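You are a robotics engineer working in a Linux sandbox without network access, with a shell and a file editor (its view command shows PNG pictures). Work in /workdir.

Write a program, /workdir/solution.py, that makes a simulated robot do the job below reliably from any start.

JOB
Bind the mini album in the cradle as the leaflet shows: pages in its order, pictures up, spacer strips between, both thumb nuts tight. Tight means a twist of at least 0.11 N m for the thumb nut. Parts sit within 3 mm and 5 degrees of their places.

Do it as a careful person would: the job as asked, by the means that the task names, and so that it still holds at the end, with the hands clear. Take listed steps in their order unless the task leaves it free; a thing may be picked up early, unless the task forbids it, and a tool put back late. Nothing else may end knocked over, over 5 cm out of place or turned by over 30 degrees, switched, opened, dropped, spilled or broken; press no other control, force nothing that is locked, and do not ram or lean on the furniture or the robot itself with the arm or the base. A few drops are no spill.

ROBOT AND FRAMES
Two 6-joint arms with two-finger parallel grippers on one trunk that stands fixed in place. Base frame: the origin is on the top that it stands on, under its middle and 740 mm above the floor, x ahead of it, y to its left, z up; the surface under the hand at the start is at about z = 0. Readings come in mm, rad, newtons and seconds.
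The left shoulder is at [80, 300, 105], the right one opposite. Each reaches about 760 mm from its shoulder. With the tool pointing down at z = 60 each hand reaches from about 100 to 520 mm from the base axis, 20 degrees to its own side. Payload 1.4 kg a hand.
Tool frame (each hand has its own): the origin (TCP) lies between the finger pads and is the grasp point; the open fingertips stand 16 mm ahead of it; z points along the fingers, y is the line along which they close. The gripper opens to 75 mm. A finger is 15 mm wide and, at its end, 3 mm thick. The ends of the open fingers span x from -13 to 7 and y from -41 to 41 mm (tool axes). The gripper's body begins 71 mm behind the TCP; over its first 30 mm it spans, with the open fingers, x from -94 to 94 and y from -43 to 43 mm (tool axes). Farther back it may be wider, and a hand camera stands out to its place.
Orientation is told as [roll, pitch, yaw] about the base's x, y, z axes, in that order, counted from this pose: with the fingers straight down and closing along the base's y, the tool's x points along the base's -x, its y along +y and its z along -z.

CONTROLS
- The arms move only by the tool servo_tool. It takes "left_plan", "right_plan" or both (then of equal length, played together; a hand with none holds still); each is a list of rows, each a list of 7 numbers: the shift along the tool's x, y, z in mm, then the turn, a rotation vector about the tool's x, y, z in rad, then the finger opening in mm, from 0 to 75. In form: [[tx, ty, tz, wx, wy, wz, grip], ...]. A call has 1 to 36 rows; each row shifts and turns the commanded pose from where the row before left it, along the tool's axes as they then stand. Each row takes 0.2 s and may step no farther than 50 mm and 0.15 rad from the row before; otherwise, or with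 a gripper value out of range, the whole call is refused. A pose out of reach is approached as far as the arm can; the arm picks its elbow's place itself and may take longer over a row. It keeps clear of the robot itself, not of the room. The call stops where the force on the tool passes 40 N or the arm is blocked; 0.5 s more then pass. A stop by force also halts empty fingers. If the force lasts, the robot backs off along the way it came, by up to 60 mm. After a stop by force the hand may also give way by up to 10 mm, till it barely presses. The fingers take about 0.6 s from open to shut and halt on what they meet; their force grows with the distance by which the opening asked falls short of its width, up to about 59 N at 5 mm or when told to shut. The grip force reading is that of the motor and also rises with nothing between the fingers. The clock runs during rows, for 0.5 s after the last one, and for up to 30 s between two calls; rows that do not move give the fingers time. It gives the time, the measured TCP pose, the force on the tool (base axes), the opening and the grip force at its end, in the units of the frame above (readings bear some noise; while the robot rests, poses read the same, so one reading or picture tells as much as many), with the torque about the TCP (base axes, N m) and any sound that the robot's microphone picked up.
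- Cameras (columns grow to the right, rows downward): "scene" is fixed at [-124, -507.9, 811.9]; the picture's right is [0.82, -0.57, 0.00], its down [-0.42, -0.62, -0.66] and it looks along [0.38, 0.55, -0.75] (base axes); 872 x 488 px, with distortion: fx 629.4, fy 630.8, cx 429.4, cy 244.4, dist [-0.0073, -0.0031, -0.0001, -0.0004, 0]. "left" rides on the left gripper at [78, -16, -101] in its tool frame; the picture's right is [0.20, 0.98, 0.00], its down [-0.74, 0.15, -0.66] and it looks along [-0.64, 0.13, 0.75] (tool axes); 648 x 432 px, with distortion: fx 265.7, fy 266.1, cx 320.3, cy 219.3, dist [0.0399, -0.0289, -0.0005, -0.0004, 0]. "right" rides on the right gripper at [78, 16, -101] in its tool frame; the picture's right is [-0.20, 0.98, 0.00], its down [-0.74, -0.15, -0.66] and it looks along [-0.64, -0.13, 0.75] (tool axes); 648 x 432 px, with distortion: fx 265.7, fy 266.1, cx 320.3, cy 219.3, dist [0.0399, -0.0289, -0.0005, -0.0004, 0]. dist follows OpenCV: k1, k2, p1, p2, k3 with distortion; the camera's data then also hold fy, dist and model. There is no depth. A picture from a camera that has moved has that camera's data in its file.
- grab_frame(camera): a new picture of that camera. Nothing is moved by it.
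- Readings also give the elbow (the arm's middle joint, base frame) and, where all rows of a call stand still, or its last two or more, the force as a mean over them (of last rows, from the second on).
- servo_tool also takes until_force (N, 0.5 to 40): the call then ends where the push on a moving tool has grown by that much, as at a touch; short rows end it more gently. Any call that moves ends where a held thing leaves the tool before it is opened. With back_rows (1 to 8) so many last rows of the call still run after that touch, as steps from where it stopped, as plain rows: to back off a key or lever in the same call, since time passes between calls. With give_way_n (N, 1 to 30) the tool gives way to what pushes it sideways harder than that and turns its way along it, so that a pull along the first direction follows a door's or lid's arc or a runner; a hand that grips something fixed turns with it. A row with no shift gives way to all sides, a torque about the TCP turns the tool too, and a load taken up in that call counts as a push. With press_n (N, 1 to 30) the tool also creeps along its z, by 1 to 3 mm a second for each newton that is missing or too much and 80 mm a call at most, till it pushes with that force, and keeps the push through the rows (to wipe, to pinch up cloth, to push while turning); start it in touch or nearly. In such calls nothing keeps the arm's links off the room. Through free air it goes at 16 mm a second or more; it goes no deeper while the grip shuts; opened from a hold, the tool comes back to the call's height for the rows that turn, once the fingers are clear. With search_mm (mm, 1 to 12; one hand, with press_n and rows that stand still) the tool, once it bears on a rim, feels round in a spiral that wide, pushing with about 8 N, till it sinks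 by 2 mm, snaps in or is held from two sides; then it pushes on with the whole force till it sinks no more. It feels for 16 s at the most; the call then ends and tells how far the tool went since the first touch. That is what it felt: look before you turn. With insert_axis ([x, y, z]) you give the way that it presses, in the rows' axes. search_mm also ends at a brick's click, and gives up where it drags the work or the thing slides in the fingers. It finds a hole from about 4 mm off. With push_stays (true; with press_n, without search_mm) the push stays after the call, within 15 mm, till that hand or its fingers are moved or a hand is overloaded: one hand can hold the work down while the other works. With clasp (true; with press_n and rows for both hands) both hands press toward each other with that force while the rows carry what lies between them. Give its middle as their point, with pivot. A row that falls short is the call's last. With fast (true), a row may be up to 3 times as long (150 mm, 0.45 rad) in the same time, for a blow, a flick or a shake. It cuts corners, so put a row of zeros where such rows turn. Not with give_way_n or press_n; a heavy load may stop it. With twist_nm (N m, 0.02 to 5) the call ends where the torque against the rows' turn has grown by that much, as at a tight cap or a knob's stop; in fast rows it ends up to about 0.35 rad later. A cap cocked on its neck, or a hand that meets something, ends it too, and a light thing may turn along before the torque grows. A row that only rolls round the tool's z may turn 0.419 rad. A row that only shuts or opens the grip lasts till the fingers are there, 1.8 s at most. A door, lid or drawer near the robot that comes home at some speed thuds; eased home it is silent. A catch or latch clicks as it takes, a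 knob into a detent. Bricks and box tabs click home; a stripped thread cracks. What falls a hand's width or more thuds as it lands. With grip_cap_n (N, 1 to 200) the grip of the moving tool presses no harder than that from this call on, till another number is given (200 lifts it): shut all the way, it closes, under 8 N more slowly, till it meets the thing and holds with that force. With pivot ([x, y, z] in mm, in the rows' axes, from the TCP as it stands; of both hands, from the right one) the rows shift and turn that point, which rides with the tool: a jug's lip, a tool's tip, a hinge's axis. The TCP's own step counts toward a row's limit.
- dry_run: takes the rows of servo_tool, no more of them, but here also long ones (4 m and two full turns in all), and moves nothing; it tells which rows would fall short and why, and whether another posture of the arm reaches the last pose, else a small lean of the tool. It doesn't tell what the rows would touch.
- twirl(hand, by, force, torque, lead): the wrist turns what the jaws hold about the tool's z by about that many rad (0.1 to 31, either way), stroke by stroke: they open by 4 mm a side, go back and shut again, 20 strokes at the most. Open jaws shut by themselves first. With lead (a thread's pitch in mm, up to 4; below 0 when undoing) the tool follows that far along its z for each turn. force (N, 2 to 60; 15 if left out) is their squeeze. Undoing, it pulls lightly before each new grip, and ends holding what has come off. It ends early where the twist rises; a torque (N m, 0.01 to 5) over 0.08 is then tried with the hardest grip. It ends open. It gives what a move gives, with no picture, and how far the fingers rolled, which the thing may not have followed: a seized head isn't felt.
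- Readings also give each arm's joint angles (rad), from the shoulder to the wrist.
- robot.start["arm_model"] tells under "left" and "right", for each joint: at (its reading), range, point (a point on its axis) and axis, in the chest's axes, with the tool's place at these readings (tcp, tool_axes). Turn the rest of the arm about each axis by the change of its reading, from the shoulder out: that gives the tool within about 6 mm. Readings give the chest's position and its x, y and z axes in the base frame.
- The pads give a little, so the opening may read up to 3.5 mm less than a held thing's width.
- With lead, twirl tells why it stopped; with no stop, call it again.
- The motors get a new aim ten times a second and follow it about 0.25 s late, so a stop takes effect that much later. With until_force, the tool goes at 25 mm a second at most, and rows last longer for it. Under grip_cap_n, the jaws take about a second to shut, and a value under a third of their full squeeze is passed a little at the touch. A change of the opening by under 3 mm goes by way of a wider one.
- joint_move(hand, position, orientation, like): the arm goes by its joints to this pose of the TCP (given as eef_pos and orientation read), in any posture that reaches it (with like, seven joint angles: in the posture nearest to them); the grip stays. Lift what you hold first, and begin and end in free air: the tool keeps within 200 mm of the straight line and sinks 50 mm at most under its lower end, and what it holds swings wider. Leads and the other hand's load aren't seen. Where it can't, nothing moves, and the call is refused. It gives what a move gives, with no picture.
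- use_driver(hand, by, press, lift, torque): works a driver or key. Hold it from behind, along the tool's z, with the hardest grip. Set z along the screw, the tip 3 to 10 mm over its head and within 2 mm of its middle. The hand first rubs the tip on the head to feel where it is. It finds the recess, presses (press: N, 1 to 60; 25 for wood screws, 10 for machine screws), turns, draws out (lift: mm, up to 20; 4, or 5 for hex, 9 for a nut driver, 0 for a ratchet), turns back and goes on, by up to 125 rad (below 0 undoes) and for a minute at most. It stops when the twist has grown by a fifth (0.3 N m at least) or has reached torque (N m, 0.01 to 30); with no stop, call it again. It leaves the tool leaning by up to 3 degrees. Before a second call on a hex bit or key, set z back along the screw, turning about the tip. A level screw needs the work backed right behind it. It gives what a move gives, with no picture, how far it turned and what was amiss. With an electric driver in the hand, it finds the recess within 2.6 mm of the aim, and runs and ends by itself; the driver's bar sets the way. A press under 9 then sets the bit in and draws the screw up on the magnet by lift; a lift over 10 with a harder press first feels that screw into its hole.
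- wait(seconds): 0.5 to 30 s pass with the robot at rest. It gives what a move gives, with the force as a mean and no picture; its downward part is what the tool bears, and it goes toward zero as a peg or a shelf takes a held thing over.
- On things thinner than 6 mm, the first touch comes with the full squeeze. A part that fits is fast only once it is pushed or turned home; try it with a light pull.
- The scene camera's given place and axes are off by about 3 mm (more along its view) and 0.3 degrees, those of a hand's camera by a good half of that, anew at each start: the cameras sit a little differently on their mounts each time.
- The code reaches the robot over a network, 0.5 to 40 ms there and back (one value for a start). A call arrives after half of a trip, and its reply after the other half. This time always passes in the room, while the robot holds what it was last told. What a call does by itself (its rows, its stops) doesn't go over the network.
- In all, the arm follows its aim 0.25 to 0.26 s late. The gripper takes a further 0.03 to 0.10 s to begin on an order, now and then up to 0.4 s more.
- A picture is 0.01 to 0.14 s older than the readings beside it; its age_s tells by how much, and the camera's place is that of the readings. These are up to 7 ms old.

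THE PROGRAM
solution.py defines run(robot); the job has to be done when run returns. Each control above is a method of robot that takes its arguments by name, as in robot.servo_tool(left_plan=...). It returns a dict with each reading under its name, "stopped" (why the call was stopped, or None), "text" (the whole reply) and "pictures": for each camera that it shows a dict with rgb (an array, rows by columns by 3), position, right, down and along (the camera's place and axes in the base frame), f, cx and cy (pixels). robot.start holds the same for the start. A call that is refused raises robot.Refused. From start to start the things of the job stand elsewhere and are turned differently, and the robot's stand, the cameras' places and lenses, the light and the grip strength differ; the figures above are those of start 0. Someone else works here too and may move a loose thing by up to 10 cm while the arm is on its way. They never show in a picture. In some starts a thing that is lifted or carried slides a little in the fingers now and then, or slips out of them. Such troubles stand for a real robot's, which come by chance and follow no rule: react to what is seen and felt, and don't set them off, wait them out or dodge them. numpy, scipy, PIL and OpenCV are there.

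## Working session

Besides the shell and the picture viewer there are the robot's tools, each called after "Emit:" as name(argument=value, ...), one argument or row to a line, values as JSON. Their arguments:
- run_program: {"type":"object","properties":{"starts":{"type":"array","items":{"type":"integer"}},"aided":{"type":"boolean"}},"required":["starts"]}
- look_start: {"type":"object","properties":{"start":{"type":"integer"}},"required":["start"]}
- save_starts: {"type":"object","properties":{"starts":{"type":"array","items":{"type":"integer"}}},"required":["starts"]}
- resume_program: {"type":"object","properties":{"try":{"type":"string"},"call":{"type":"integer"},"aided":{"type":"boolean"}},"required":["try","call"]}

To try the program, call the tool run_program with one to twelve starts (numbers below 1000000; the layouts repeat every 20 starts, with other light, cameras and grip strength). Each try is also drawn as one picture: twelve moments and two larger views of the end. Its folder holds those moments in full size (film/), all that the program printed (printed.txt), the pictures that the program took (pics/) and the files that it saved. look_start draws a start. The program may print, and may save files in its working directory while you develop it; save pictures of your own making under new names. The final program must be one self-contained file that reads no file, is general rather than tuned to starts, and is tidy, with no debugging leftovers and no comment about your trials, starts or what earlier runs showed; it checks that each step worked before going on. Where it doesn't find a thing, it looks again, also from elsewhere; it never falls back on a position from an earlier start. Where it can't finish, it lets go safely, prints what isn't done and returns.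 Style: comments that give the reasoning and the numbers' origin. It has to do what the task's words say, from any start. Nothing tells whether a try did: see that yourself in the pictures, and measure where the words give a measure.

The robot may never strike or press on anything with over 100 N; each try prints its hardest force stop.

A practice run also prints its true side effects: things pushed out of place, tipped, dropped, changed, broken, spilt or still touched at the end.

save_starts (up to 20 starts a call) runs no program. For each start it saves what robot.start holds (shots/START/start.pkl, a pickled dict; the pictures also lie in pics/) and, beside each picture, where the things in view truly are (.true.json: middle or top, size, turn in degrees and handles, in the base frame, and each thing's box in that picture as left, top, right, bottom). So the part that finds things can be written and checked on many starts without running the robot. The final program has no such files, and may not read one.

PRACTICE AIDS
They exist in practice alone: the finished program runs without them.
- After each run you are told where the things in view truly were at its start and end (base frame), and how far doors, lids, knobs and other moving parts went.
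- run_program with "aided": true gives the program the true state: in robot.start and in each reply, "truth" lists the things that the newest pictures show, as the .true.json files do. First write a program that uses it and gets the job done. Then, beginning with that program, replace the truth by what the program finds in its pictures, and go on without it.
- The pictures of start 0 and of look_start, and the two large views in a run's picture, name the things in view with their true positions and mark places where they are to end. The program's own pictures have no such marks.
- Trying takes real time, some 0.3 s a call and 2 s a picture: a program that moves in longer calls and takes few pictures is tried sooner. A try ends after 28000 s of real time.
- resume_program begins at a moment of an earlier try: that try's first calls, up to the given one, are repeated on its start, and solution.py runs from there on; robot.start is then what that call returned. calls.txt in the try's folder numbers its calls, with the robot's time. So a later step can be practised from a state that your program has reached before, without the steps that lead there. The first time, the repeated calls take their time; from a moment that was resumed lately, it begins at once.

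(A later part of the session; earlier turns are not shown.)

```bash
cd /workdir; ls; ls src dev runs; wc -l src/* dev/*.py; cat src/00_head.py src/10_geometry.py src/20_view.py
```

```text
dev
pics
runs
shots
solution.py
src
start0
dev:
base.py
data0.py
fing.py
geo.py
grid.py
kin0.py
lib.py
loc0.pkl
loc18.pkl
mont.py
vis0.py

runs:
002_start0
003_start0
004_start0
004_start18

src:
00_head.py
10_geometry.py
20_view.py
30_mat.py
40_edges.py
    7 src/00_head.py
   67 src/10_geometry.py
   61 src/20_view.py
  179 src/30_mat.py
  124 src/40_edges.py
   13 dev/base.py
    9 dev/data0.py
   67 dev/fing.py
   33 dev/geo.py
  112 dev/grid.py
   20 dev/kin0.py
   21 dev/lib.py
   17 dev/mont.py
   34 dev/vis0.py
  764 total
"""Bind the mini album."""
from collections import namedtuple

import cv2
import numpy as np
from scipy import ndimage
from scipy.spatial.transform import Rotation
# ---------------------------------------------------------------------------
# Poses (4 x 4 matrices, mm and rad)
# ---------------------------------------------------------------------------

UP = np.array([0.0, 0.0, 1.0])


def frame(rotation=np.eye(3), origin=(0.0, 0.0, 0.0)):
    pose = np.eye(4)
    pose[:3, :3], pose[:3, 3] = rotation, origin
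    return pose


def turn(vector):
    return Rotation.from_rotvec(vector).as_matrix()


def turn_vector(rotation):
    return Rotation.from_matrix(rotation).as_rotvec()


def shift(x=0.0, y=0.0, z=0.0):
    return frame(origin=(x, y, z))


def level(x, y, z, yaw):
    """The pose of something that lies flat."""
    return frame(turn(UP * yaw), (x, y, z))


def inverse(pose):
    return frame(pose[:3, :3].T, -pose[:3, :3].T @ pose[:3, 3])


def carry(pose, points):
    return np.asarray(points, float) @ pose[:3, :3].T + pose[:3, 3]


def yaw_of(pose):
    return np.arctan2(pose[1, 0], pose[0, 0])


def tilt_of(pose):
    return np.arccos(np.clip(pose[2, 2], -1, 1))


def wrap(angle, period=2 * np.pi):
    return (angle + period / 2) % period - period / 2


def unit(vectors):
    return vectors / np.maximum(np.linalg.norm(vectors, axis=-1, keepdims=True), 1e-12)


def difference(a, b):
    """Shift and turn (base axes) that lead from pose a to pose b."""
    return np.r_[b[:3, 3] - a[:3, 3], turn_vector(b[:3, :3] @ a[:3, :3].T)]


def moved(pose, change):
    """The counterpart of difference()."""
    return frame(turn(change[3:]) @ pose[:3, :3], pose[:3, 3] + change[:3])


def nearest_rotation(matrix):
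    u, _, v = np.linalg.svd(matrix)
    return u @ v
# ---------------------------------------------------------------------------
# Pictures
# ---------------------------------------------------------------------------

class View:
    """One picture with its lens and with the best known pose of its camera."""

    def __init__(self, picture):
        self.rgb = np.asarray(picture["rgb"], np.float32)
        self.soft = cv2.GaussianBlur(self.rgb, (0, 0), 0.6)
        self.size = np.array(self.rgb.shape[1::-1])
        self.focal = np.array([picture["f"], picture.get("fy", picture["f"])], float)
        self.centre = np.array([picture["cx"], picture["cy"]], float)
        self.dist = np.array(picture.get("dist", np.zeros(5)), float)
        axes = np.array([picture["right"], picture["down"], picture["along"]], float).T
        self.told = frame(nearest_rotation(axes), picture["position"])
        self.pose = self.told.copy()
        self.free = np.ones(self.rgb.shape[:2], np.uint8)  # 0 where the robot hides the room
        self.mat_colour = None

    @property
    def eye(self):
        return self.pose[:3, 3]

    def pixels(self, points):
        """Where points appear; far outside the picture if the lens cannot see them."""
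        local = (np.asarray(points, float) - self.eye) @ self.pose[:3, :3]
        depth = np.maximum(local[..., 2], 1e-3)
        x, y = local[..., 0] / depth, local[..., 1] / depth
        r2 = x * x + y * y
        k1, k2, p1, p2, k3 = self.dist
        gain = 1 + r2 * (k1 + r2 * (k2 + r2 * k3))
        uv = np.stack([x * gain + 2 * p1 * x * y + p2 * (r2 + 2 * x * x),
                       y * gain + p1 * (r2 + 2 * y * y) + 2 * p2 * x * y], -1)
        # Beyond 55 degrees off the axis the lens polynomial folds back on itself.
        return np.where((r2 < 2.0)[..., None], uv * self.focal + self.centre, -1000.0)

    def rays(self, uv):
        """Lines of sight of pixels, in the camera's axes."""
        lens = np.array([[self.focal[0], 0, self.centre[0]], [0, self.focal[1], self.centre[1]], [0, 0, 1]])
        flat = cv2.undistortPointsIter(np.asarray(uv, float).reshape(-1, 1, 2), lens, self.dist,
                                       None, None, (3, 30, 1e-6)).reshape(-1, 2)
        return np.c_[flat, np.ones(len(flat))]

    def shows(self, uv, margin=0):
        inside = np.all((uv >= margin) & (uv <= self.size - 1 - margin), axis=-1)
        at = np.clip(np.round(uv).astype(int), 0, self.size - 1)
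        return inside & (self.free[at[..., 1], at[..., 0]] > 0)

    def colours(self, uv):
        """Colours at a two-dimensional array of pixel places."""
        return cv2.remap(self.soft, uv.astype(np.float32), None, cv2.INTER_CUBIC,
                         borderMode=cv2.BORDER_REPLICATE)

    def plan(self, pose, half_x, half_y, cell):
        """The picture laid onto a plane: colours and what is in view, indexed [x, y] of the pose."""
        x, y = (np.arange(-int(half / cell), int(half / cell) + 1) * cell for half in (half_x, half_y))
        local = np.stack([*np.meshgrid(x, y, indexing="ij"), np.zeros((len(x), len(y)))], -1)
        points = carry(pose, local)
        uv = self.pixels(points)
        return self.colours(uv), self.shows(uv, 2), points
```

```bash
cd /workdir; cat src/30_mat.py src/40_edges.py
```

```text
# ---------------------------------------------------------------------------
# The cutting mat. Its printed grid tells where a hand's camera truly is.
# ---------------------------------------------------------------------------

MAT_HALF = np.array([160.0, 390.0])  # the mat measures 320 x 780 x 8 mm
MAT_TOP = 8.0
GRID, BOLD_EVERY = 10.0, 5           # a line every 10 mm; bold ones run through the middle


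def find_mat(scene):
    """The mat's pose from the scene picture: a blue-grey rectangle on yellow wood."""
    cell = 5.0
    colours, seen, points = scene.plan(shift(300, 0, MAT_TOP), 450, 750, cell)
    blue = np.log((colours[..., 2].clip(0) + 8) / (colours[..., 0].clip(0) + 8))
    blue = ((blue - np.median(blue[seen])).clip(-0.3, 0.4) * seen).astype(np.float32)
    x, y = np.meshgrid(np.arange(-70, 71) * cell, np.arange(-92, 93) * cell, indexing="ij")
    best, guess = -np.inf, None
    for yaw in np.radians(np.arange(-20, 21, 2)):
        c, s = np.cos(yaw), np.sin(yaw)
        beyond = np.maximum(np.abs(c * x + s * y) - MAT_HALF[0], np.abs(c * y - s * x) - MAT_HALF[1])
        rim = np.where(np.abs(beyond) < 20, -np.sign(beyond), 0).astype(np.float32)
        score = cv2.filter2D(blue, -1, rim, borderType=cv2.BORDER_CONSTANT)
        at = np.unravel_index(score.argmax(), score.shape)
        if score[at] > best:
            best, guess = score[at], level(*points[at], yaw)
    outline = rectangle(-MAT_HALF[0], MAT_HALF[0], -MAT_HALF[1], MAT_HALF[1], 0, polarity=1)[::2]
    result = fit(lambda eye: outline, [scene], guess, (10, 10, 0.01, 1e-5, 1e-5, 0.03), reaches=(6, 4, 3))
    return result.pose if result.share > 0.15 else None


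class GridLines:
    """The thin bright lines in a hand's picture, and the camera pose that puts them on the grid."""

    def __init__(self, view, guess):
        """guess: the camera's pose in the mat's frame, good to some 8 degrees."""
        self.focal = view.focal[0]
        self.grey = np.log(view.rgb.mean(2) + 8)
        uv, across = self.ridge_points(view.free)
        way = view.rays(uv) @ guess[:3, :3].T
        spot = guess[:3, 3] + way * (guess[2, 3] / np.maximum(-way[:, 2], 1e-6))[:, None]
        # Beyond 330 mm the lines run together.
        near = np.all(np.abs(spot[:, :2]) < MAT_HALF + 30, 1) & (np.linalg.norm(spot - guess[:3, 3], axis=1) < 330)
        self.uv, across = uv[near], across[near]
        if len(self.uv) >= 500:
            self.ray = view.rays(self.uv)
            self.ray_across = view.rays(self.uv + across)
            self.ray_along = view.rays(self.uv + across[:, ::-1] * (-1, 1))

    def ridge_points(self, free):
        """Middles of bright lines, to a fraction of a pixel, and the directions across them."""
        gx, gy, xx, xy, yy = (ndimage.gaussian_filter(self.grey, 0.9, order=order)
                              for order in ((0, 1), (1, 0), (0, 2), (1, 1), (2, 0)))
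        mean, spread = (xx + yy) / 2, np.hypot((xx - yy) / 2, xy)
        bend = spread - mean
        angle = 0.5 * np.arctan2(2 * xy, xx - yy) + np.pi / 2
        nx, ny = np.cos(angle), np.sin(angle)
        offset = (gx * nx + gy * ny) / np.maximum(bend, 1e-6)
        step = ndimage.gaussian_gradient_magnitude(self.grey, 2.0)  # large beside a thing's edge
        ridge = ((np.abs(offset) * np.maximum(np.abs(nx), np.abs(ny)) <= 0.5) & (bend > 0.012)
                 & (np.abs(mean + spread) < 0.5 * bend) & (step < 0.03) & (free > 0))
        v, u = np.nonzero(ridge)
        across = np.c_[nx[ridge], ny[ridge]]
        return np.c_[u, v] + offset[ridge][:, None] * across, across

    def straight_lines(self):
        """Hough transform: the normal, middle ray and point count of each line; each point's line."""
        flat = self.ray[:, :2] * self.focal
        tangent = unit((self.ray_along - self.ray)[:, :2])
        angles, span = 540, 600
        normals = np.c_[np.cos(np.arange(angles) * np.pi / angles), np.sin(np.arange(angles) * np.pi / angles)]
        own = np.round(np.arctan2(tangent[:, 0], -tangent[:, 1]) / np.pi * angles).astype(int)
        tried = (own[:, None] + np.arange(-24, 25)) % angles  # a point's own direction is good to 8 degrees
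        rho = np.round((normals[tried] * flat[:, None]).sum(2)).astype(int).clip(-span, span - 1) + span
        votes = np.bincount((tried * 2 * span + rho).ravel(), minlength=angles * 2 * span)
        votes = cv2.GaussianBlur(votes.reshape(angles, -1).astype(np.float32), (0, 0), 0.6)
        peaks = np.argwhere((votes == cv2.dilate(votes, np.ones((13, 5), np.uint8))) & (votes > 10))
        label, lines = np.full(len(flat), -1), []
        for angle, distance in sorted(peaks, key=lambda p: -votes[p[0], p[1]])[:150]:
            normal, distance = normals[angle], distance - span
            near = np.flatnonzero((label < 0) & (np.abs(flat @ normal - distance) < 4) & (np.abs(tangent @ normal) < 0.2))
            for tolerance in (1.2, 0.8, 0.6):
                members = near[np.abs(flat[near] @ normal - distance) < tolerance]
                if len(members) < 18:
                    break
                middle = flat[members].mean(0)
                normal = np.linalg.eigh(np.cov((flat[members] - middle).T))[1][:, 0]
                distance = middle @ normal
            else:
                label[members] = len(lines)
                lines.append(np.r_[unit(np.r_[normal, -distance / self.focal]),
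                                   unit(np.r_[middle, self.focal]), len(members)])
        return np.reshape(lines, (-1, 7)), label

    def rough_pose(self, guess):
        """The turn from the lines' vanishing points, then height and place from their spacing."""
        lines, label = self.straight_lines()
        if len(lines) < 6:
            return guess
        rotation, index = guess[:3, :3], np.arange(len(lines))
        for scale in (0.1, 0.07, 0.05, 0.03, 0.02, 0.015, 0.01, 0.007, 0.005, 0.005):
            normal, middle = lines[:, :3] @ rotation.T, lines[:, 3:6] @ rotation.T
            lever = np.sqrt(1 - middle[:, :2] ** 2)
            runs_along = np.abs(normal[:, :2] / lever).argmin(1)
            error = (normal[:, :2] / lever)[index, runs_along]
            jacobian = np.cross(normal, np.eye(3)[runs_along]) / lever[index, runs_along][:, None]
            weight = lines[:, 6] / (1 + (error / scale) ** 2) ** 2
            rotation = turn(-np.linalg.solve((jacobian * weight[:, None]).T @ jacobian + 1e-3 * np.eye(3),
                                             jacobian.T @ (weight * error))) @ rotation
        way = self.ray @ rotation.T
        run = way[:, :2] / np.maximum(-way[:, 2:], 1e-3)
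        weight = ((label >= 0) & (np.abs(error) < 0.015)[label]) / (1 + (run ** 2).sum(1))
        heights = guess[2, 3] + np.arange(-20, 20, 0.25)
        waves = []
        for axis in (0, 1):
            use = (runs_along[label] != axis) & (weight > 0)
            waves.append(np.exp(2j * np.pi / GRID * heights[:, None] * run[use, axis]) @ weight[use])
        best = np.abs(waves).sum(0).argmax()
        phase = -np.angle(np.array(waves)[:, best]) * GRID / (2 * np.pi)
        return frame(rotation, np.r_[guess[:2, 3] + wrap(phase - guess[:2, 3], GRID), heights[best]])

    def refine(self, pose):
        """Least squares on each point's distance from its grid line. Gives None if they do not agree."""
        index = np.arange(len(self.ray))
        for scale in (2, 2, 1.5, 1, 1, 0.7, 0.5, 0.4, 0.4):
            ways = [ray @ pose[:3, :3].T for ray in (self.ray, self.ray_across, self.ray_along)]
            spot, beside, ahead = (way * (pose[2, 3] / np.maximum(-way[:, 2:], 1e-3)) for way in ways)
            run = np.abs(ahead - spot)[:, :2]
            axis = run.argmin(1)  # the coordinate that stays the same along the line
            pixel = np.abs(beside - spot)[index, axis] + 1e-3
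            usable = (run.min(1) < 0.25 * run.max(1)) & (pixel < 1.8)
            place = spot[:, :2] + pose[:2, 3]
            usable &= np.all(np.abs(place) < MAT_HALF - 8, 1)
            error = wrap(place[index, axis], GRID) / pixel
            slope = np.eye(3)[axis]
            slope[:, 2] = spot[index, axis] / pose[2, 3]
            jacobian = np.c_[slope, np.cross(spot, slope)] / pixel[:, None]
            weight = usable / (1 + (error / scale) ** 2) ** 2
            pose = moved(pose, -np.linalg.solve((jacobian * weight[:, None]).T @ jacobian + 1e-3 * np.eye(6),
                                                jacobian.T @ (weight * error)))
        self.on_line = usable & (np.abs(error) < 0.6)
        self.axis, self.pixel = axis, pixel
        self.line = np.round(place[index, axis] / GRID).astype(int)
        # By chance about one point in ten lies on a line; with the right pose, most of both families do.
        agree = all(np.sum(self.on_line & (axis == a)) > max(200, 0.45 * np.sum(usable & (axis == a))) for a in (0, 1))
        return pose if agree else None

    def bold_evidence(self):
        """For each axis: how much more ink the lines of each number modulo five hold than the others."""
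        ink = ndimage.gaussian_filter(self.grey, 1.2) - ndimage.gaussian_filter(self.grey, 2.5)
        ink = ndimage.map_coordinates(ink, self.uv.T[::-1], order=1) * self.pixel
        table = np.zeros((2, BOLD_EVERY))
        for axis, number in np.ndindex(table.shape):
            use = self.on_line & (self.axis == axis) & (self.line % BOLD_EVERY == number)
            table[axis, number] = np.median(ink[use]) if use.sum() > 20 else np.nan
        return np.nan_to_num(table / np.nanmedian(table, axis=1, keepdims=True) - 1)


def locate_camera(view, mat, guess, doubt):
    """The camera's true pose, or None. doubt: how many mm the guessed place may be off.

    guess(rotation) gives the expected pose, given the camera's true rotation or None.
    """
    start = inverse(mat) @ guess(None)
    lines = GridLines(view, start)
    if len(lines.uv) < 500:
        return None
    pose = lines.refine(start) if doubt < 3 else None
    if pose is None:
        pose = lines.refine(lines.rough_pose(start))
    if pose is None:
        return None
    # The grid repeats, so the place is known but for whole lines: weigh bold lines against the guess.
    expected = (inverse(mat) @ guess((mat @ pose)[:3, :3]))[:2, 3]
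    for axis, evidence in enumerate(lines.bold_evidence()):
        steps = np.arange(-3, 4)
        miss = pose[axis, 3] - steps * GRID - expected[axis]
        pose[axis, 3] -= GRID * steps[np.argmax(15 * evidence[steps % BOLD_EVERY].clip(0, 0.5) - 0.5 * (miss / doubt) ** 2)]
    view.mat_colour = np.median(view.colours(lines.uv[lines.on_line][None] + (2.5, 2.5))[0], axis=0) + 3
    return mat @ pose
# ---------------------------------------------------------------------------
# Fitting a thing's edges to pictures
# ---------------------------------------------------------------------------
# An edge sample is one row: point (3), tangent (3), outward direction (3),
# polarity (+1 brighter outside, -1 darker outside, 0 either) and weight.

def segment(a, b, outward, polarity=0, weight=1.0, count=None):
    a, b = np.array(a, float), np.array(b, float)
    count = count or max(2, int(np.linalg.norm(b - a) / 2.5))
    points = a + (b - a) * ((np.arange(count) + 0.5) / count)[:, None]
    return np.c_[points, np.tile(np.r_[unit(b - a), outward, polarity, weight], (count, 1))]


def circle(x, y, z, radius, polarity=0, weight=1.0, count=20):
    angle = np.arange(count) * 2 * np.pi / count
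    out = np.c_[np.cos(angle), np.sin(angle), np.zeros(count)]
    return np.c_[out * radius + (x, y, z), np.cross(UP, out), out, np.tile((polarity, weight), (count, 1))]


def rectangle(x0, x1, y0, y1, z, polarity=0, weight=1.0, corner=2.5):
    """The four sides, without the rounded corners."""
    return np.vstack([segment((x0 + corner, y0, z), (x1 - corner, y0, z), (0, -1, 0), polarity, weight),
                      segment((x0 + corner, y1, z), (x1 - corner, y1, z), (0, 1, 0), polarity, weight),
                      segment((x0, y0 + corner, z), (x0, y1 - corner, z), (-1, 0, 0), polarity, weight),
                      segment((x1, y0 + corner, z), (x1, y1 - corner, z), (1, 0, 0), polarity, weight)])


def cylinder_sides(x, y, z0, z1, radius, eye, weight=1.0, count=None):
    """The two outlines of an upright cylinder as seen from the eye."""
    toward = np.array([eye[0] - x, eye[1] - y, 0.0])
    graze = np.arccos(min(radius / np.linalg.norm(toward), 1.0))
    rows = []
    for side in (-1, 1):
        out = turn(UP * side * graze) @ unit(toward)
        rows.append(segment(out * radius + (x, y, z0), out * radius + (x, y, z1), out, 0, weight, count))
    return np.vstack(rows)


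def hidden(points, eye, boxes):
    """Which points lie behind any of the boxes (pose, low corner, high corner)."""
    result = np.zeros(len(points), bool)
    for pose, low, high in boxes:
        back = inverse(pose)
        start, way = carry(back, points), carry(back, eye) - carry(back, points)
        way = np.where(np.abs(way) < 1e-9, 1e-9, way)
        a, b = (np.array(low) - start) / way, (np.array(high) - start) / way
        enter, leave = np.minimum(a, b).max(1), np.maximum(a, b).min(1)
        result |= (leave > np.maximum(enter, 0.002)) & (enter < 1)
    return result


def find_edges(view, rows, pose, reach):
    """Look across each sample for the nearest clear edge, within reach pixels.

    Gives the rows in view, their pixel normals, the found pixels and the edges' steepness.
    """
    points = carry(pose, rows[:, :3])
    uv = view.pixels(points)
    along = unit(view.pixels(points + 0.1 * rows[:, 3:6] @ pose[:3, :3].T) - uv)
    normal = np.c_[-along[:, 1], along[:, 0]]
    outward = view.pixels(points + 0.1 * rows[:, 6:9] @ pose[:3, :3].T) - uv
    normal *= np.where((normal * outward).sum(1) < 0, -1, 1)[:, None]
    keep = view.shows(uv, 4) & view.shows(uv + 2 * normal) & view.shows(uv - 2 * normal)
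    rows, uv, normal = rows[keep], uv[keep], normal[keep]
    if not len(rows):
        return rows, normal, uv, np.zeros(0)
    steps = np.arange(-reach - 1, reach + 1.01, 0.5)
    profile = view.colours(uv[:, None] + steps[:, None] * normal[:, None])
    slope = profile[:, 2:] - profile[:, :-2]
    steep = np.sqrt((slope ** 2).mean(2))
    steep[slope.sum(2) * rows[:, 9:10] < 0] = 0
    steps = steps[1:-1]
    peak = (steep[:, 1:-1] >= steep[:, :-2]) & (steep[:, 1:-1] > steep[:, 2:])
    merit = np.sqrt(steep[:, 1:-1]) * peak * np.exp(-0.5 * (steps[1:-1] / (0.7 * reach)) ** 2)
    best, index = merit.argmax(1) + 1, np.arange(len(rows))
    before, top, after = (steep[index, best + k] for k in (-1, 0, 1))
    offset = steps[best] + 0.25 * (before - after) / np.minimum(before - 2 * top + after, -1e-6)
    found = merit.max(1) > 0
    return rows, normal, uv + np.where(found, offset, 0)[:, None] * normal, top * found


Fit = namedtuple("Fit", "pose share count")  # share: of the samples in view, those that met an edge


def fit(edges, views, guess, leeway, boxes=(), reaches=(6, 4, 3, 2, 2)):
    """Move a thing from the guess until its edges, edges(eye), lie on those of the pictures.

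    leeway: how far the guess may be off along and about the thing's own axes (6 numbers).
    """
    pose, leeway = guess.copy(), np.asarray(leeway, float)
    share = count = 0
    for reach in reaches:
        matches = []
        for view in views:
            rows = edges(carry(inverse(pose), view.eye))
            rows = rows[~hidden(carry(pose, rows[:, :3]), view.eye, boxes)]
            match = find_edges(view, rows, pose, reach)
            if len(match[0]):
                matches.append((view, *match))
        if not matches:
            return Fit(pose, 0.0, 0)
        for scale in np.array([0.6, 0.4, 0.25]) * reach:
            off = inverse(guess) @ pose
            normal_matrix = np.diag(1 / leeway ** 2)
            gradient = np.r_[off[:3, 3], turn_vector(off[:3, :3])] / leeway ** 2
            met = count = 0
            for view, rows, normal, found, steep in matches:
                points = carry(pose, rows[:, :3])
                uv = view.pixels(points)
                error = ((uv - found) * normal).sum(1)
                slope = np.stack([((view.pixels(points + 0.05 * axis) - uv) * normal).sum(1) / 0.05
                                  for axis in pose[:3, :3].T], 1).clip(-20, 20)
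                jacobian = np.c_[slope, np.cross(rows[:, :3], slope)]
                # An edge of 8 grey levels a pixel is found about as well as any; neighbouring
                # samples share their errors, so each counts as good to only about a pixel.
                weight = rows[:, 10] * np.minimum(steep / 8, 1) ** 2 / (1 + (error / scale) ** 2) ** 2
                normal_matrix += (jacobian * weight[:, None]).T @ jacobian
                gradient += jacobian.T @ (weight * error)
                met += np.sum((np.abs(error) < 0.9) & (steep > 2.0))
                count += len(rows)
            step = -np.linalg.solve(normal_matrix, gradient)
            pose = pose @ frame(turn(step[3:]), step[:3])
            share = met / count
    return Fit(pose, share, count)
```

```bash
cd /workdir; cat dev/lib.py dev/base.py dev/kin0.py dev/mont.py; cat solution.py
```

```text
import glob,pickle,sys
for _f in sorted(glob.glob('/workdir/src/[0-9]*.py')): exec(compile(open(_f).read(),_f,'exec'))
from mont import mont
np.set_printoptions(precision=2,suppress=True,linewidth=200)
def calviews(s):
    am,log=pickle.load(open(f'/workdir/runs/004_start{s}/log.pkl','rb')); _,loc=pickle.load(open(f'/workdir/dev/loc{s}.pkl','rb'))
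    out={}
    for k,h,tag,r,p0,R0,p,R,i in loc:
        if tag in('small','rot'): continue
        c=View(log[k][2]['pictures'][h]); c.pose=frame(R,p); c.r=r; c.h=h; c.tag=tag; out[k]=c
    return out
def overlay(view,items,sc=4,pad=12,gain=1.3,rot=True,box=None):
    """items: (rows,pose)"""
    uvs=[view.pixels(carry(T,r[:,:3])) for r,T in items]
    a=np.vstack(uvs); a=a[np.all((a>0)&(a<view.size),1)]
    lo=np.maximum(a.min(0)-pad,0).astype(int); hi=np.minimum(a.max(0)+pad,view.size).astype(int)
    if box: lo,hi=np.array(box[:2]),np.array(box[2:])
    im=cv2.resize(np.clip(view.rgb[lo[1]:hi[1],lo[0]:hi[0]]*gain,0,255).astype(np.uint8),None,fx=sc,fy=sc,interpolation=cv2.INTER_CUBIC)
    for k,uv in enumerate(uvs):
        for p in uv[view.shows(uv)]: cv2.circle(im,tuple(np.round(((p-lo+.5)*sc-.5)*16).astype(int)),14,[(0,255,0),(255,0,255),(0,255,255)][k%3],-1,cv2.LINE_AA,4)
    return im[::-1,::-1].copy() if rot else im
import numpy as np, cv2, pickle, time
from scipy.spatial.transform import Rotation as Rot
R0=np.diag([-1.,1.,-1.])
def rpy(o): return Rot.from_euler('xyz',o).as_matrix()@R0
def pose(r,h): return np.array(r[h+'_eef_pos'],float), rpy(r[h+'_orientation'])
def rows_to(p,R,p1,R1,grip,step=40,ang=0.13,n=1):
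    w=Rot.from_matrix(R.T@R1).as_rotvec()
    n=int(max(n,np.ceil(np.linalg.norm(p1-p)/step),np.ceil(np.linalg.norm(w)/ang)))
    out=[];Rk=R
    for k in range(n):
        out.append([*map(float,Rk.T@(p1-p)/n),*map(float,w/n),float(grip)])
        Rk=Rk@Rot.from_rotvec(w/n).as_matrix()
    return out
import numpy as np
from scipy.spatial.transform import Rotation as Rot
JI=[0,1,3,4,5,6]
class Kin:
    def __init__(s,m,chest=np.array([0,0,105.])):
        s.at=np.array(m['at'])[JI]; s.pt=np.array(m['point'])[JI]+chest; s.ax=np.array(m['axis'])[JI]; s.ax/=np.linalg.norm(s.ax,axis=1)[:,None]
        s.tcp=np.array(m['tcp'])+chest; u,_,v=np.linalg.svd(np.array(m['tool_axes']).T); s.R=u@v
    def fk(s,q):
        R=np.eye(3);t=np.zeros(3);A=[];P=[]
        for a,p,d in zip(s.ax,s.pt,q-s.at):
            A.append(R@a);P.append(R@p+t)
            Q=Rot.from_rotvec(a*d).as_matrix(); t=t+R@(p-Q@p); R=R@Q
        return R@s.tcp+t,R@s.R,np.array(A),np.array(P)
    def ik(s,p,R,q):
        q=q.copy()
        for _ in range(20):
            p0,R0,A,P=s.fk(q)
            e=np.r_[p-p0,Rot.from_matrix(R@R0.T).as_rotvec()]
            q+=np.linalg.solve(np.r_[np.cross(A,p0-P).T,A.T],e)
        return q
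import sys
from PIL import Image, ImageDraw
def mont(files,out,cols=2,scale=1.0,rot=True,crop=None):
    ims=[]
    for f in files:
        im=Image.open(f).convert('RGB') if isinstance(f,str) else Image.fromarray(f)
        if crop: im=im.crop(crop)
        if rot: im=im.rotate(180)
        im=im.resize((int(im.width*scale),int(im.height*scale)),Image.LANCZOS)
        if isinstance(f,str): ImageDraw.Draw(im).text((3,3),f.split('/')[-1],fill=(255,255,0))
        ims.append(im)
    w=max(i.width for i in ims);h=max(i.height for i in ims)
    W=Image.new('RGB',(w*cols,h*((len(ims)+cols-1)//cols)))
    for k,im in enumerate(ims): W.paste(im,((k%cols)*w,(k//cols)*h))
    W.save(out)
if __name__=='__main__':
    mont(sys.argv[5:],sys.argv[1],int(sys.argv[2]),float(sys.argv[3]),bool(int(sys.argv[4])))
import numpy as np, cv2, pickle, time
from scipy.spatial.transform import Rotation as Rot
R0=np.diag([-1.,1.,-1.])
def rpy(o): return Rot.from_euler('xyz',o).as_matrix()@R0
def pose(r,h): return np.array(r[h+'_eef_pos'],float), rpy(r[h+'_orientation'])
def rows_to(p,R,p1,R1,grip,step=40,ang=0.13,n=1):
    w=Rot.from_matrix(R.T@R1).as_rotvec()
    n=int(max(n,np.ceil(np.linalg.norm(p1-p)/step),np.ceil(np.linalg.norm(w)/ang)))
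    out=[];Rk=R
    for k in range(n):
        out.append([*map(float,Rk.T@(p1-p)/n),*map(float,w/n),float(grip)])
        Rk=Rk@Rot.from_rotvec(w/n).as_matrix()
    return out
def run(robot):
    r=robot.start; log=[]
    cmd={h:pose(r,h) for h in('left','right')}
    def go(h,p,o,g=75,pic=True,tag='',cam=None):
        nonlocal r
        p=np.array(p,float);R=rpy(o)
        r=robot.servo_tool(**{h+'_plan':rows_to(*cmd[h],p,R,g)})
        cmd[h]=(p,R)
        pm,Rm=pose(r,h)
        if np.linalg.norm(pm-p)>6 or 'short' in r['text']:
            print('SHORT',h,p,o,'->',r[h+'_eef_pos'],r[h+'_orientation'],r['stopped'],[l for l in r['text'].split('\n') if 'short' in l]); cmd[h]=(pm,Rm)
        if pic:
            g=robot.grab_frame(camera=cam or h)
            log.append((cam or h,{k:v for k,v in r.items() if k!='truth'},g,tag,p,o))
    Q=np.pi/2
    for h,s in(('left',1),('right',-1)):
        if h=='left': P=[(335,331),(225,331),(225,181),(335,181),(355,50),(230,20)]
        else: P=[(335,-295),(225,-295),(182,-145),(290,-145),(380,-145),(355,-20),(230,20)]
        for x,y in P:
            go(h,[x,y,100],[0,0,-s*Q],tag='hi')
            if not(h=='right' and y==-295 and x==225) and x!=230: go(h,[x,y,62],[0,0,-s*Q],tag='lo')
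        go(h,[230,20,72],[0,0,-s*Q],tag='lo')
        for d in [(1,0,0),(2,0,0),(3,0,0),(2,0,0),(1,0,0),(0,0,0),(0,1,0),(0,2,0),(0,3,0),(0,2,0),(0,1,0),(0,0,0),(0,0,1),(0,0,2),(0,0,3),(0,0,2),(0,0,1),(0,0,0)]:
            go(h,np.array([230,20,72])+d,[0,0,-s*Q],tag='small')
        for o in[(.02,0,0),(.04,0,0),(.02,0,0),(0,0,0),(0,.02,0),(0,.04,0),(0,.02,0),(0,0,0),(0,0,.02),(0,0,.04),(0,0,.02),(0,0,0)]:
            go(h,np.array([230,20,72]),np.array([0,0,-s*Q])+o,tag='rot')
        for y in(-2.9,-2.2,-.8,0,.8): go(h,[230,20,80],[0,0,s*y],tag='yaw')
        for g in (50,20,0): go(h,[300,20,80],[0,0,0],g=g,tag='grip')
        go(h,[300,s*300,130],[0,0,0],pic=False)
    go('right',[300,-40,60],[0,0,0],pic=False)
    go('left',[300,140,60],[0,0,-Q],tag='side')
    go('right',[300,-40,60],[0,0,Q],tag='side',cam='left')
    go('right',[300,-40,60],[0,0,Q],g=20,tag='side',cam='left')
    pickle.dump((robot.start['arm_model'],log),open('log.pkl','wb'))
```

View /workdir/start0/pics/000_scene.png

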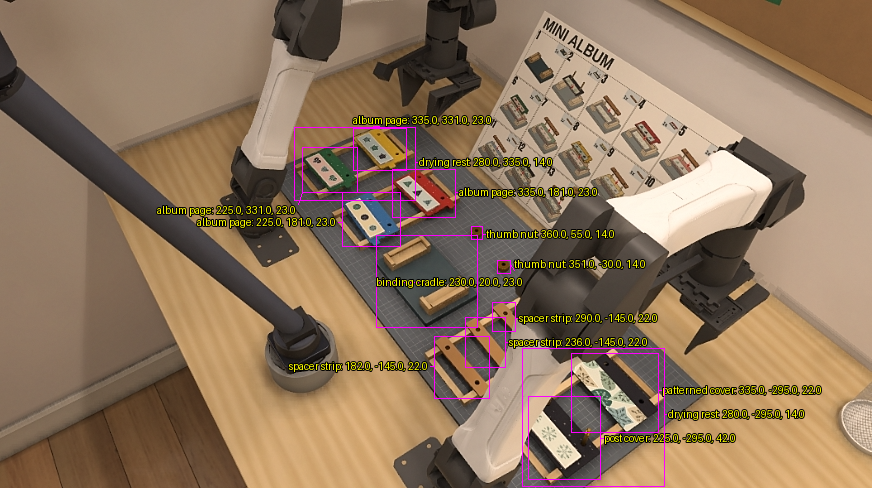

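```bash
cd /workdir; cat dev/geo.py dev/fing.py; python -c "
import json
for t in json.load(open('shots/0/pics/000_scene.true.json')) if 0 else []: print(t)
"; ls shots/0 shots/0/pics; cat shots/0/pics/*scene*.true.json | head -c 5000
```

```text
import sys; sys.path.insert(0,'dev')
from lib import *
from scipy.optimize import least_squares
def geofit(build,x0,views,names):
    x=np.array(x0,float)
    for reach in(3,2,2,2):
        M=[]
        for v in views:
            rows=build(x,v.eye); rows=np.c_[rows,np.arange(len(rows))]
            r,n,f,s=find_edges(v,rows,np.eye(4),reach); ok=s>4
            M.append((v,r[ok,11].astype(int),n[ok],f[ok]))
        def res(x): return np.concatenate([((v.pixels(build(x,v.eye)[i,:3])-f)*n).sum(1) for v,i,n,f in M if len(i)]+[(x-x0)*.01])
        o=least_squares(res,x,loss='cauchy',f_scale=.3); x=o.x
    print(' '.join('%s=%.2f'%(n,v) for n,v in zip(names.split(),x)),'mad %.2f'%np.median(abs(o.fun)),len(o.fun)); return x
def place(rows,x,z):
    T=level(x[0],x[1],z,np.radians(x[2])); r=rows.copy(); r[:,:3]=carry(T,r[:,:3]); r[:,3:6]=r[:,3:6]@T[:3,:3].T; r[:,6:9]=r[:,6:9]@T[:3,:3].T; return r
def rect(x0,x1,y0,y1,z,pol=0):
    c=2.5
    return np.vstack([segment((x0+c,y0,z),(x1-c,y0,z),(0,-1,0),pol,1,30),segment((x0+c,y1,z),(x1-c,y1,z),(0,1,0),pol,1,30),segment((x0,y0+c,z),(x0,y1-c,z),(-1,0,0),pol,1,12),segment((x1,y0+c,z),(x1,y1-c,z),(1,0,0),pol,1,12)])
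def near(V,x,y,d=170): return [v for v in V.values() if np.hypot(*(v.eye[:2]-(x,y)))<d]
if __name__=='__main__':
  for s in(0,18):
    V=calviews(s)
    for x,y,a in((225,185.5,-93),(335,185.5,-87),(335,335.5,-91),(225,335.5,-89)):
        geofit(lambda x,e:place(np.vstack([rect(-x[3],x[3],-x[4],x[4],x[5]),circle(-x[6],x[7],x[8],x[9],1),circle(x[6],x[7],x[8],x[9],1),rect(x[10],x[11],x[12],x[13],x[14],-1)]),x,20),
          [x,y,a,55,29,2,35,19,2,3.5,-47,47,-24.8,3.8,6],near(V,x,y),'x y a L W t hx hy hz hr px0 px1 py0 py1 pz')
    for x,y,a in((236,-145,-92),(290,-145,-90)):
        geofit(lambda x,e:place(np.vstack([rect(-x[3],x[3],-x[4],x[4],x[5]),circle(-x[6],x[7],x[8],x[9],1),circle(x[6],x[7],x[8],x[9],1)]),x,20),
          [x,y,a,55,10,4,35,0,4,3.5],near(V,x,y),'x y a L W t hx hy hz hr')
    geofit(lambda x,e:place(np.vstack([rect(-x[3],x[3],-x[4],x[4],x[5]),rect(x[6],x[7],x[8],x[9],x[10],-1)]),x,20),
          [225,-295,-90,57,30,3,-47,47,-24.8,3.8,7],near(V,225,-295,220),'x y a L W t px0 px1 py0 py1 pz')
    geofit(lambda x,e:place(np.vstack([rect(-x[3],x[3],-x[4],x[4],x[5]),segment((-54,x[6],x[5]),(54,x[6],x[5]),(0,1,0),-1,1,30),circle(-x[7],x[8],x[5],x[9]),circle(x[7],x[8],x[5],x[9])]),x,20),
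          [335,-295,-92,57,30,3,8,35,19,3.5],near(V,335,-295,220),'x y a L W t band hx hy hr')
import sys; sys.path.insert(0,'/workdir/dev')
from lib import *
from base import pose as rpose
from scipy.optimize import least_squares
from scipy.sparse import lil_matrix
def toolview(v,r,h,d=(0,0,0)):
    p,R=rpose(r,h); v.pose=inverse(frame(R,p))@v.told; v.pose[:3,3]+=d; v.h=h; v.g=r[h+'_opening']/2; return v
V=calviews(0)
a=toolview(V[47],V[47].r,'left',(2.27,.32,0)); a.g=37.5
def tri(u1,u2,s):
    d1,d2=(a.rays([u])[0]@a.pose[:3,:3].T for u in(u1,u2))
    o1=a.eye-(0,s*37.5,0);o2=a.eye-(0,s*10.05,0)
    t=np.linalg.lstsq(np.c_[d1,-d2],o2-o1,rcond=None)[0]; return o1+d1*t[0]
def on(u,s,y):
    d=a.rays([u])[0]@a.pose[:3,:3].T; o=a.eye-(0,s*37.5,0); return o+d*(y-o[1])/d[1]
for n,u1,u2,s in(('Atip',(246,167),(299,177),-1),('Aknee',(214,199),(282,209),-1),('Abul',(109,275),(207,286),-1),('Acor',(93,297),(201,307),-1),('Ain',(171,303),(276,313),-1),
  ('Btip',(391,193),(342,185),1),('Bknee',(419,231),(359,222),1),('Bbul',(480,298),(410,289),1),('Brack',(513,363),(433,358),1),('Bin',(381,210),(337,200),1),('rack',(335,329),(238,318),1)):
    print(n,tri(u1,u2,s))
print('Afar',on((210,350),-1,0),on((243,200),-1,0),on((247,172),-1,0),'Bfar',on((373,328),1,0),on((381,210),1,0),on((388,194),1,0))
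L0=np.array([[7.2,2.3,11.5,7.4,6.6,-13],[7.7,9.2,-20.5,7.5,22.4,-51],[7.7,2,11.5,7.9,6.5,-14],[7.8,9.2,-20.5,7.8,19.6,-45],[-10.7,0,9.5,-44,0,-38.5],[-2,0,14.5,3,0,14.5]],float)
USE=[(0,-1,1),(1,-1,1),(2,1,1),(3,1,1),(4,-1,-1),(4,1,-1),(5,1,0)]
def rows(L,h,g):
    m=1 if h=='left' else -1; R=[]
    for k,s,o in USE:
        s*=m; f=np.array([1,s,1]); out=(0,s*o,0) if o else (0,0,1)
        if o<0: out=(-1,0,0)
        R.append(segment(L[k,:3]*f+(0,s*g,0),L[k,3:]*f+(0,s*g,0),out,1,1,12 if o else 3))
    return np.vstack(R)
cams=[];prior=[]
for s,h,d in((0,'left',(2.27,.32)),(0,'right',(-2.26,-.27)),(18,'left',(-1.76,.62)),(18,'right',(1.93,1.16))):
    V=calviews(s); vs=[v for v in V.values() if v.h==h and v.tag in('grip','yaw')]
    M=[inverse(frame(*rpose(v.r,h)[::-1]))@v.told for v in V.values() if v.h==h]
    M=frame(nearest_rotation(np.mean(M,0)[:3,:3]),np.mean(M,0)[:3,3])
    for v in vs: toolview(v,v.r,h); v.base=M
    cams.append(vs); prior.append((*d,0,.3,.3,2))
for s in range(20):
    if s in(0,18): continue
    st=pickle.load(open(f'shots/{s}/start.pkl','rb'))
    for h in('left','right'):
        v=toolview(View(st['pictures'][h]),st,h); v.base=v.pose.copy(); cams.append([v]); prior.append((0,0,0,2,1.2,2))
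prior=np.array(prior); D=prior[:,:3].copy(); L=L0.copy()
for it,reach in enumerate((9,6,4,3,2,2)):
    M=[]
    for c,vs in enumerate(cams):
        for v in vs:
            v.pose=v.base.copy(); v.pose[:3,3]+=D[c]
            r=rows(L,v.h,v.g); r=np.c_[r,np.arange(len(r))]
            r,n,f,s=find_edges(v,r,np.eye(4),reach); ok=(s>4)
            if v.g<15: ok&=np.abs(r[:,1])>v.g+.5
            M.append((c,v,r[ok,11].astype(int),n[ok],f[ok]))
    sl=np.tile([1,1,.01,1,1,.01],(6,1))*(3 if it else .01); sl[4,[1,4]]=.5; sl[5,[1,4]]=.001; sl[5,[0,3]]=.01; sl[5,[2,5]]=3 if it else .01
    def res(x):
        L=L0+x[:36].reshape(6,6)*sl; D=prior[:,:3]+x[36:].reshape(-1,3)*prior[:,3:]; out=[];cache={}
        for c,v,i,n,f in M:
            if (v.h,v.g) not in cache: cache[v.h,v.g]=rows(L,v.h,v.g)
            v.pose=v.base; out.append(((v.pixels(cache[v.h,v.g][i,:3]-D[c])-f)*n).sum(1))
        return np.concatenate(out+[x*.3])
    nx=36+3*len(cams); S=lil_matrix((sum(len(m[2]) for m in M)+nx,nx)); k=0
    for c,v,i,n,f in M: S[k:k+len(i),:36]=1; S[k:k+len(i),36+3*c:39+3*c]=1; k+=len(i)
    for j in range(nx): S[k+j,j]=1
    o=least_squares(res,np.r_[((L-L0)/sl).ravel(),((D-prior[:,:3])/prior[:,3:]).ravel()],jac_sparsity=S,loss='soft_l1',f_scale=max(.3,reach/8),max_nfev=25)
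    L=L0+o.x[:36].reshape(6,6)*sl; D=prior[:,:3]+o.x[36:].reshape(-1,3)*prior[:,3:]; print(np.median(abs(o.fun)))
print(L);print(D[:4]);print(D.mean(0),D.std(0));print(D[4:].T)
ims=[]
for c in(0,1,5,12):
    v=cams[c][0]; v.pose=v.base.copy(); v.pose[:3,3]+=D[c]; ims.append(overlay(v,[(rows(L,v.h,v.g),np.eye(4))],2,gain=1.6))
mont(ims,'/tmp/a.png',2,rot=False)
shots/0:
pics
start.pkl

shots/0/pics:
000_left.json
000_left.png
000_left.true.json
000_right.json
000_right.png
000_right.true.json
000_scene.json
000_scene.png
000_scene.true.json
{"time_s": 0.0, "things": [{"name": "binding cradle", "centre": [230.0, 20.0, 23.0], "size": [150.0, 100.0, 30.0], "yaw": -90.0, "tilt": 0, "foot_top_z": [8.0, 38.0], "box": [376, 235, 477, 327]}, {"name": "post cover", "centre": [225.0, -295.0, 42.0], "size": [114.0, 60.0, 44.0], "yaw": -90.0, "tilt": 0, "foot_top_z": [20.0, 64.0], "box": [528, 396, 600, 479]}, {"name": "spacer strip", "centre": [182.0, -145.0, 22.0], "size": [110.0, 20.0, 4.0], "yaw": -89.0, "tilt": 0, "foot_top_z": [20.0, 24.0], "box": [434, 336, 489, 398]}, {"name": "album page", "centre": [335.0, 181.0, 23.0], "size": [119.0, 58.0, 6.0], "yaw": -87.0, "tilt": 0, "foot_top_z": [20.0, 26.0], "box": [392, 169, 455, 217]}, {"name": "spacer strip", "centre": [236.0, -145.0, 22.0], "size": [110.0, 20.0, 4.0], "yaw": -92.0, "tilt": 0, "foot_top_z": [20.0, 24.0], "box": [465, 317, 505, 367]}, {"name": "album page", "centre": [225.0, 331.0, 23.0], "size": [119.0, 58.0, 6.0], "yaw": -89.0, "tilt": 0, "foot_top_z": [20.0, 26.0], "box": [302, 147, 357, 192]}, {"name": "spacer strip", "centre": [290.0, -145.0, 22.0], "size": [110.0, 20.0, 4.0], "yaw": -90.0, "tilt": 0, "foot_top_z": [20.0, 24.0], "box": [492, 302, 515, 331]}, {"name": "album page", "centre": [335.0, 331.0, 23.0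], "size": [119.0, 58.0, 6.0], "yaw": -91.0, "tilt": 0, "foot_top_z": [20.0, 26.0], "box": [353, 128, 406, 170]}, {"name": "spacer strip", "centre": [344.0, -145.0, 22.0], "size": [110.0, 20.0, 4.0], "yaw": -88.0, "tilt": 0, "foot_top_z": [20.0, 24.0]}, {"name": "album page", "centre": [225.0, 181.0, 23.0], "size": [119.0, 58.0, 6.0], "yaw": -93.0, "tilt": 0, "foot_top_z": [20.0, 26.0], "box": [342, 192, 400, 246]}, {"name": "spacer strip", "centre": [398.0, -145.0, 22.0], "size": [110.0, 20.0, 4.0], "yaw": -91.0, "tilt": 0, "foot_top_z": [20.0, 24.0]}, {"name": "patterned cover", "centre": [335.0, -295.0, 22.0], "size": [114.0, 60.0, 3.0], "yaw": -92.0, "tilt": 0, "foot_top_z": [20.0, 23.0], "box": [571, 353, 658, 432]}, {"name": "thumb nut", "centre": [360.0, 55.0, 14.0], "size": [20.0, 20.0, 12.0], "yaw": 90.0, "tilt": 0, "foot_top_z": [8.0, 20.0], "box": [471, 226, 482, 239]}, {"name": "thumb nut", "centre": [351.0, -30.0, 14.0], "size": [20.0, 20.0, 12.0], "yaw": -4.0, "tilt": 0, "foot_top_z": [8.0, 20.0], "box": [497, 260, 510, 273]}, {"name": "drying rest", "centre": [280.0, 335.0, 14.0], "size": [98.0, 210.0, 12.0], "yaw": -90.0, "tilt": 0, "foot_top_z": [8.0, 20.0], "box": [294, 127, 415, 200]}, {"name": "drying rest", "centre": [280.0, -295.0, 14.0], "size": [98.0, 210.0, 12.0], "yaw": -90.0, "tilt": 0, "foot_top_z": [8.0, 20.0], "box": [522, 348, 664, 486]}]}
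```

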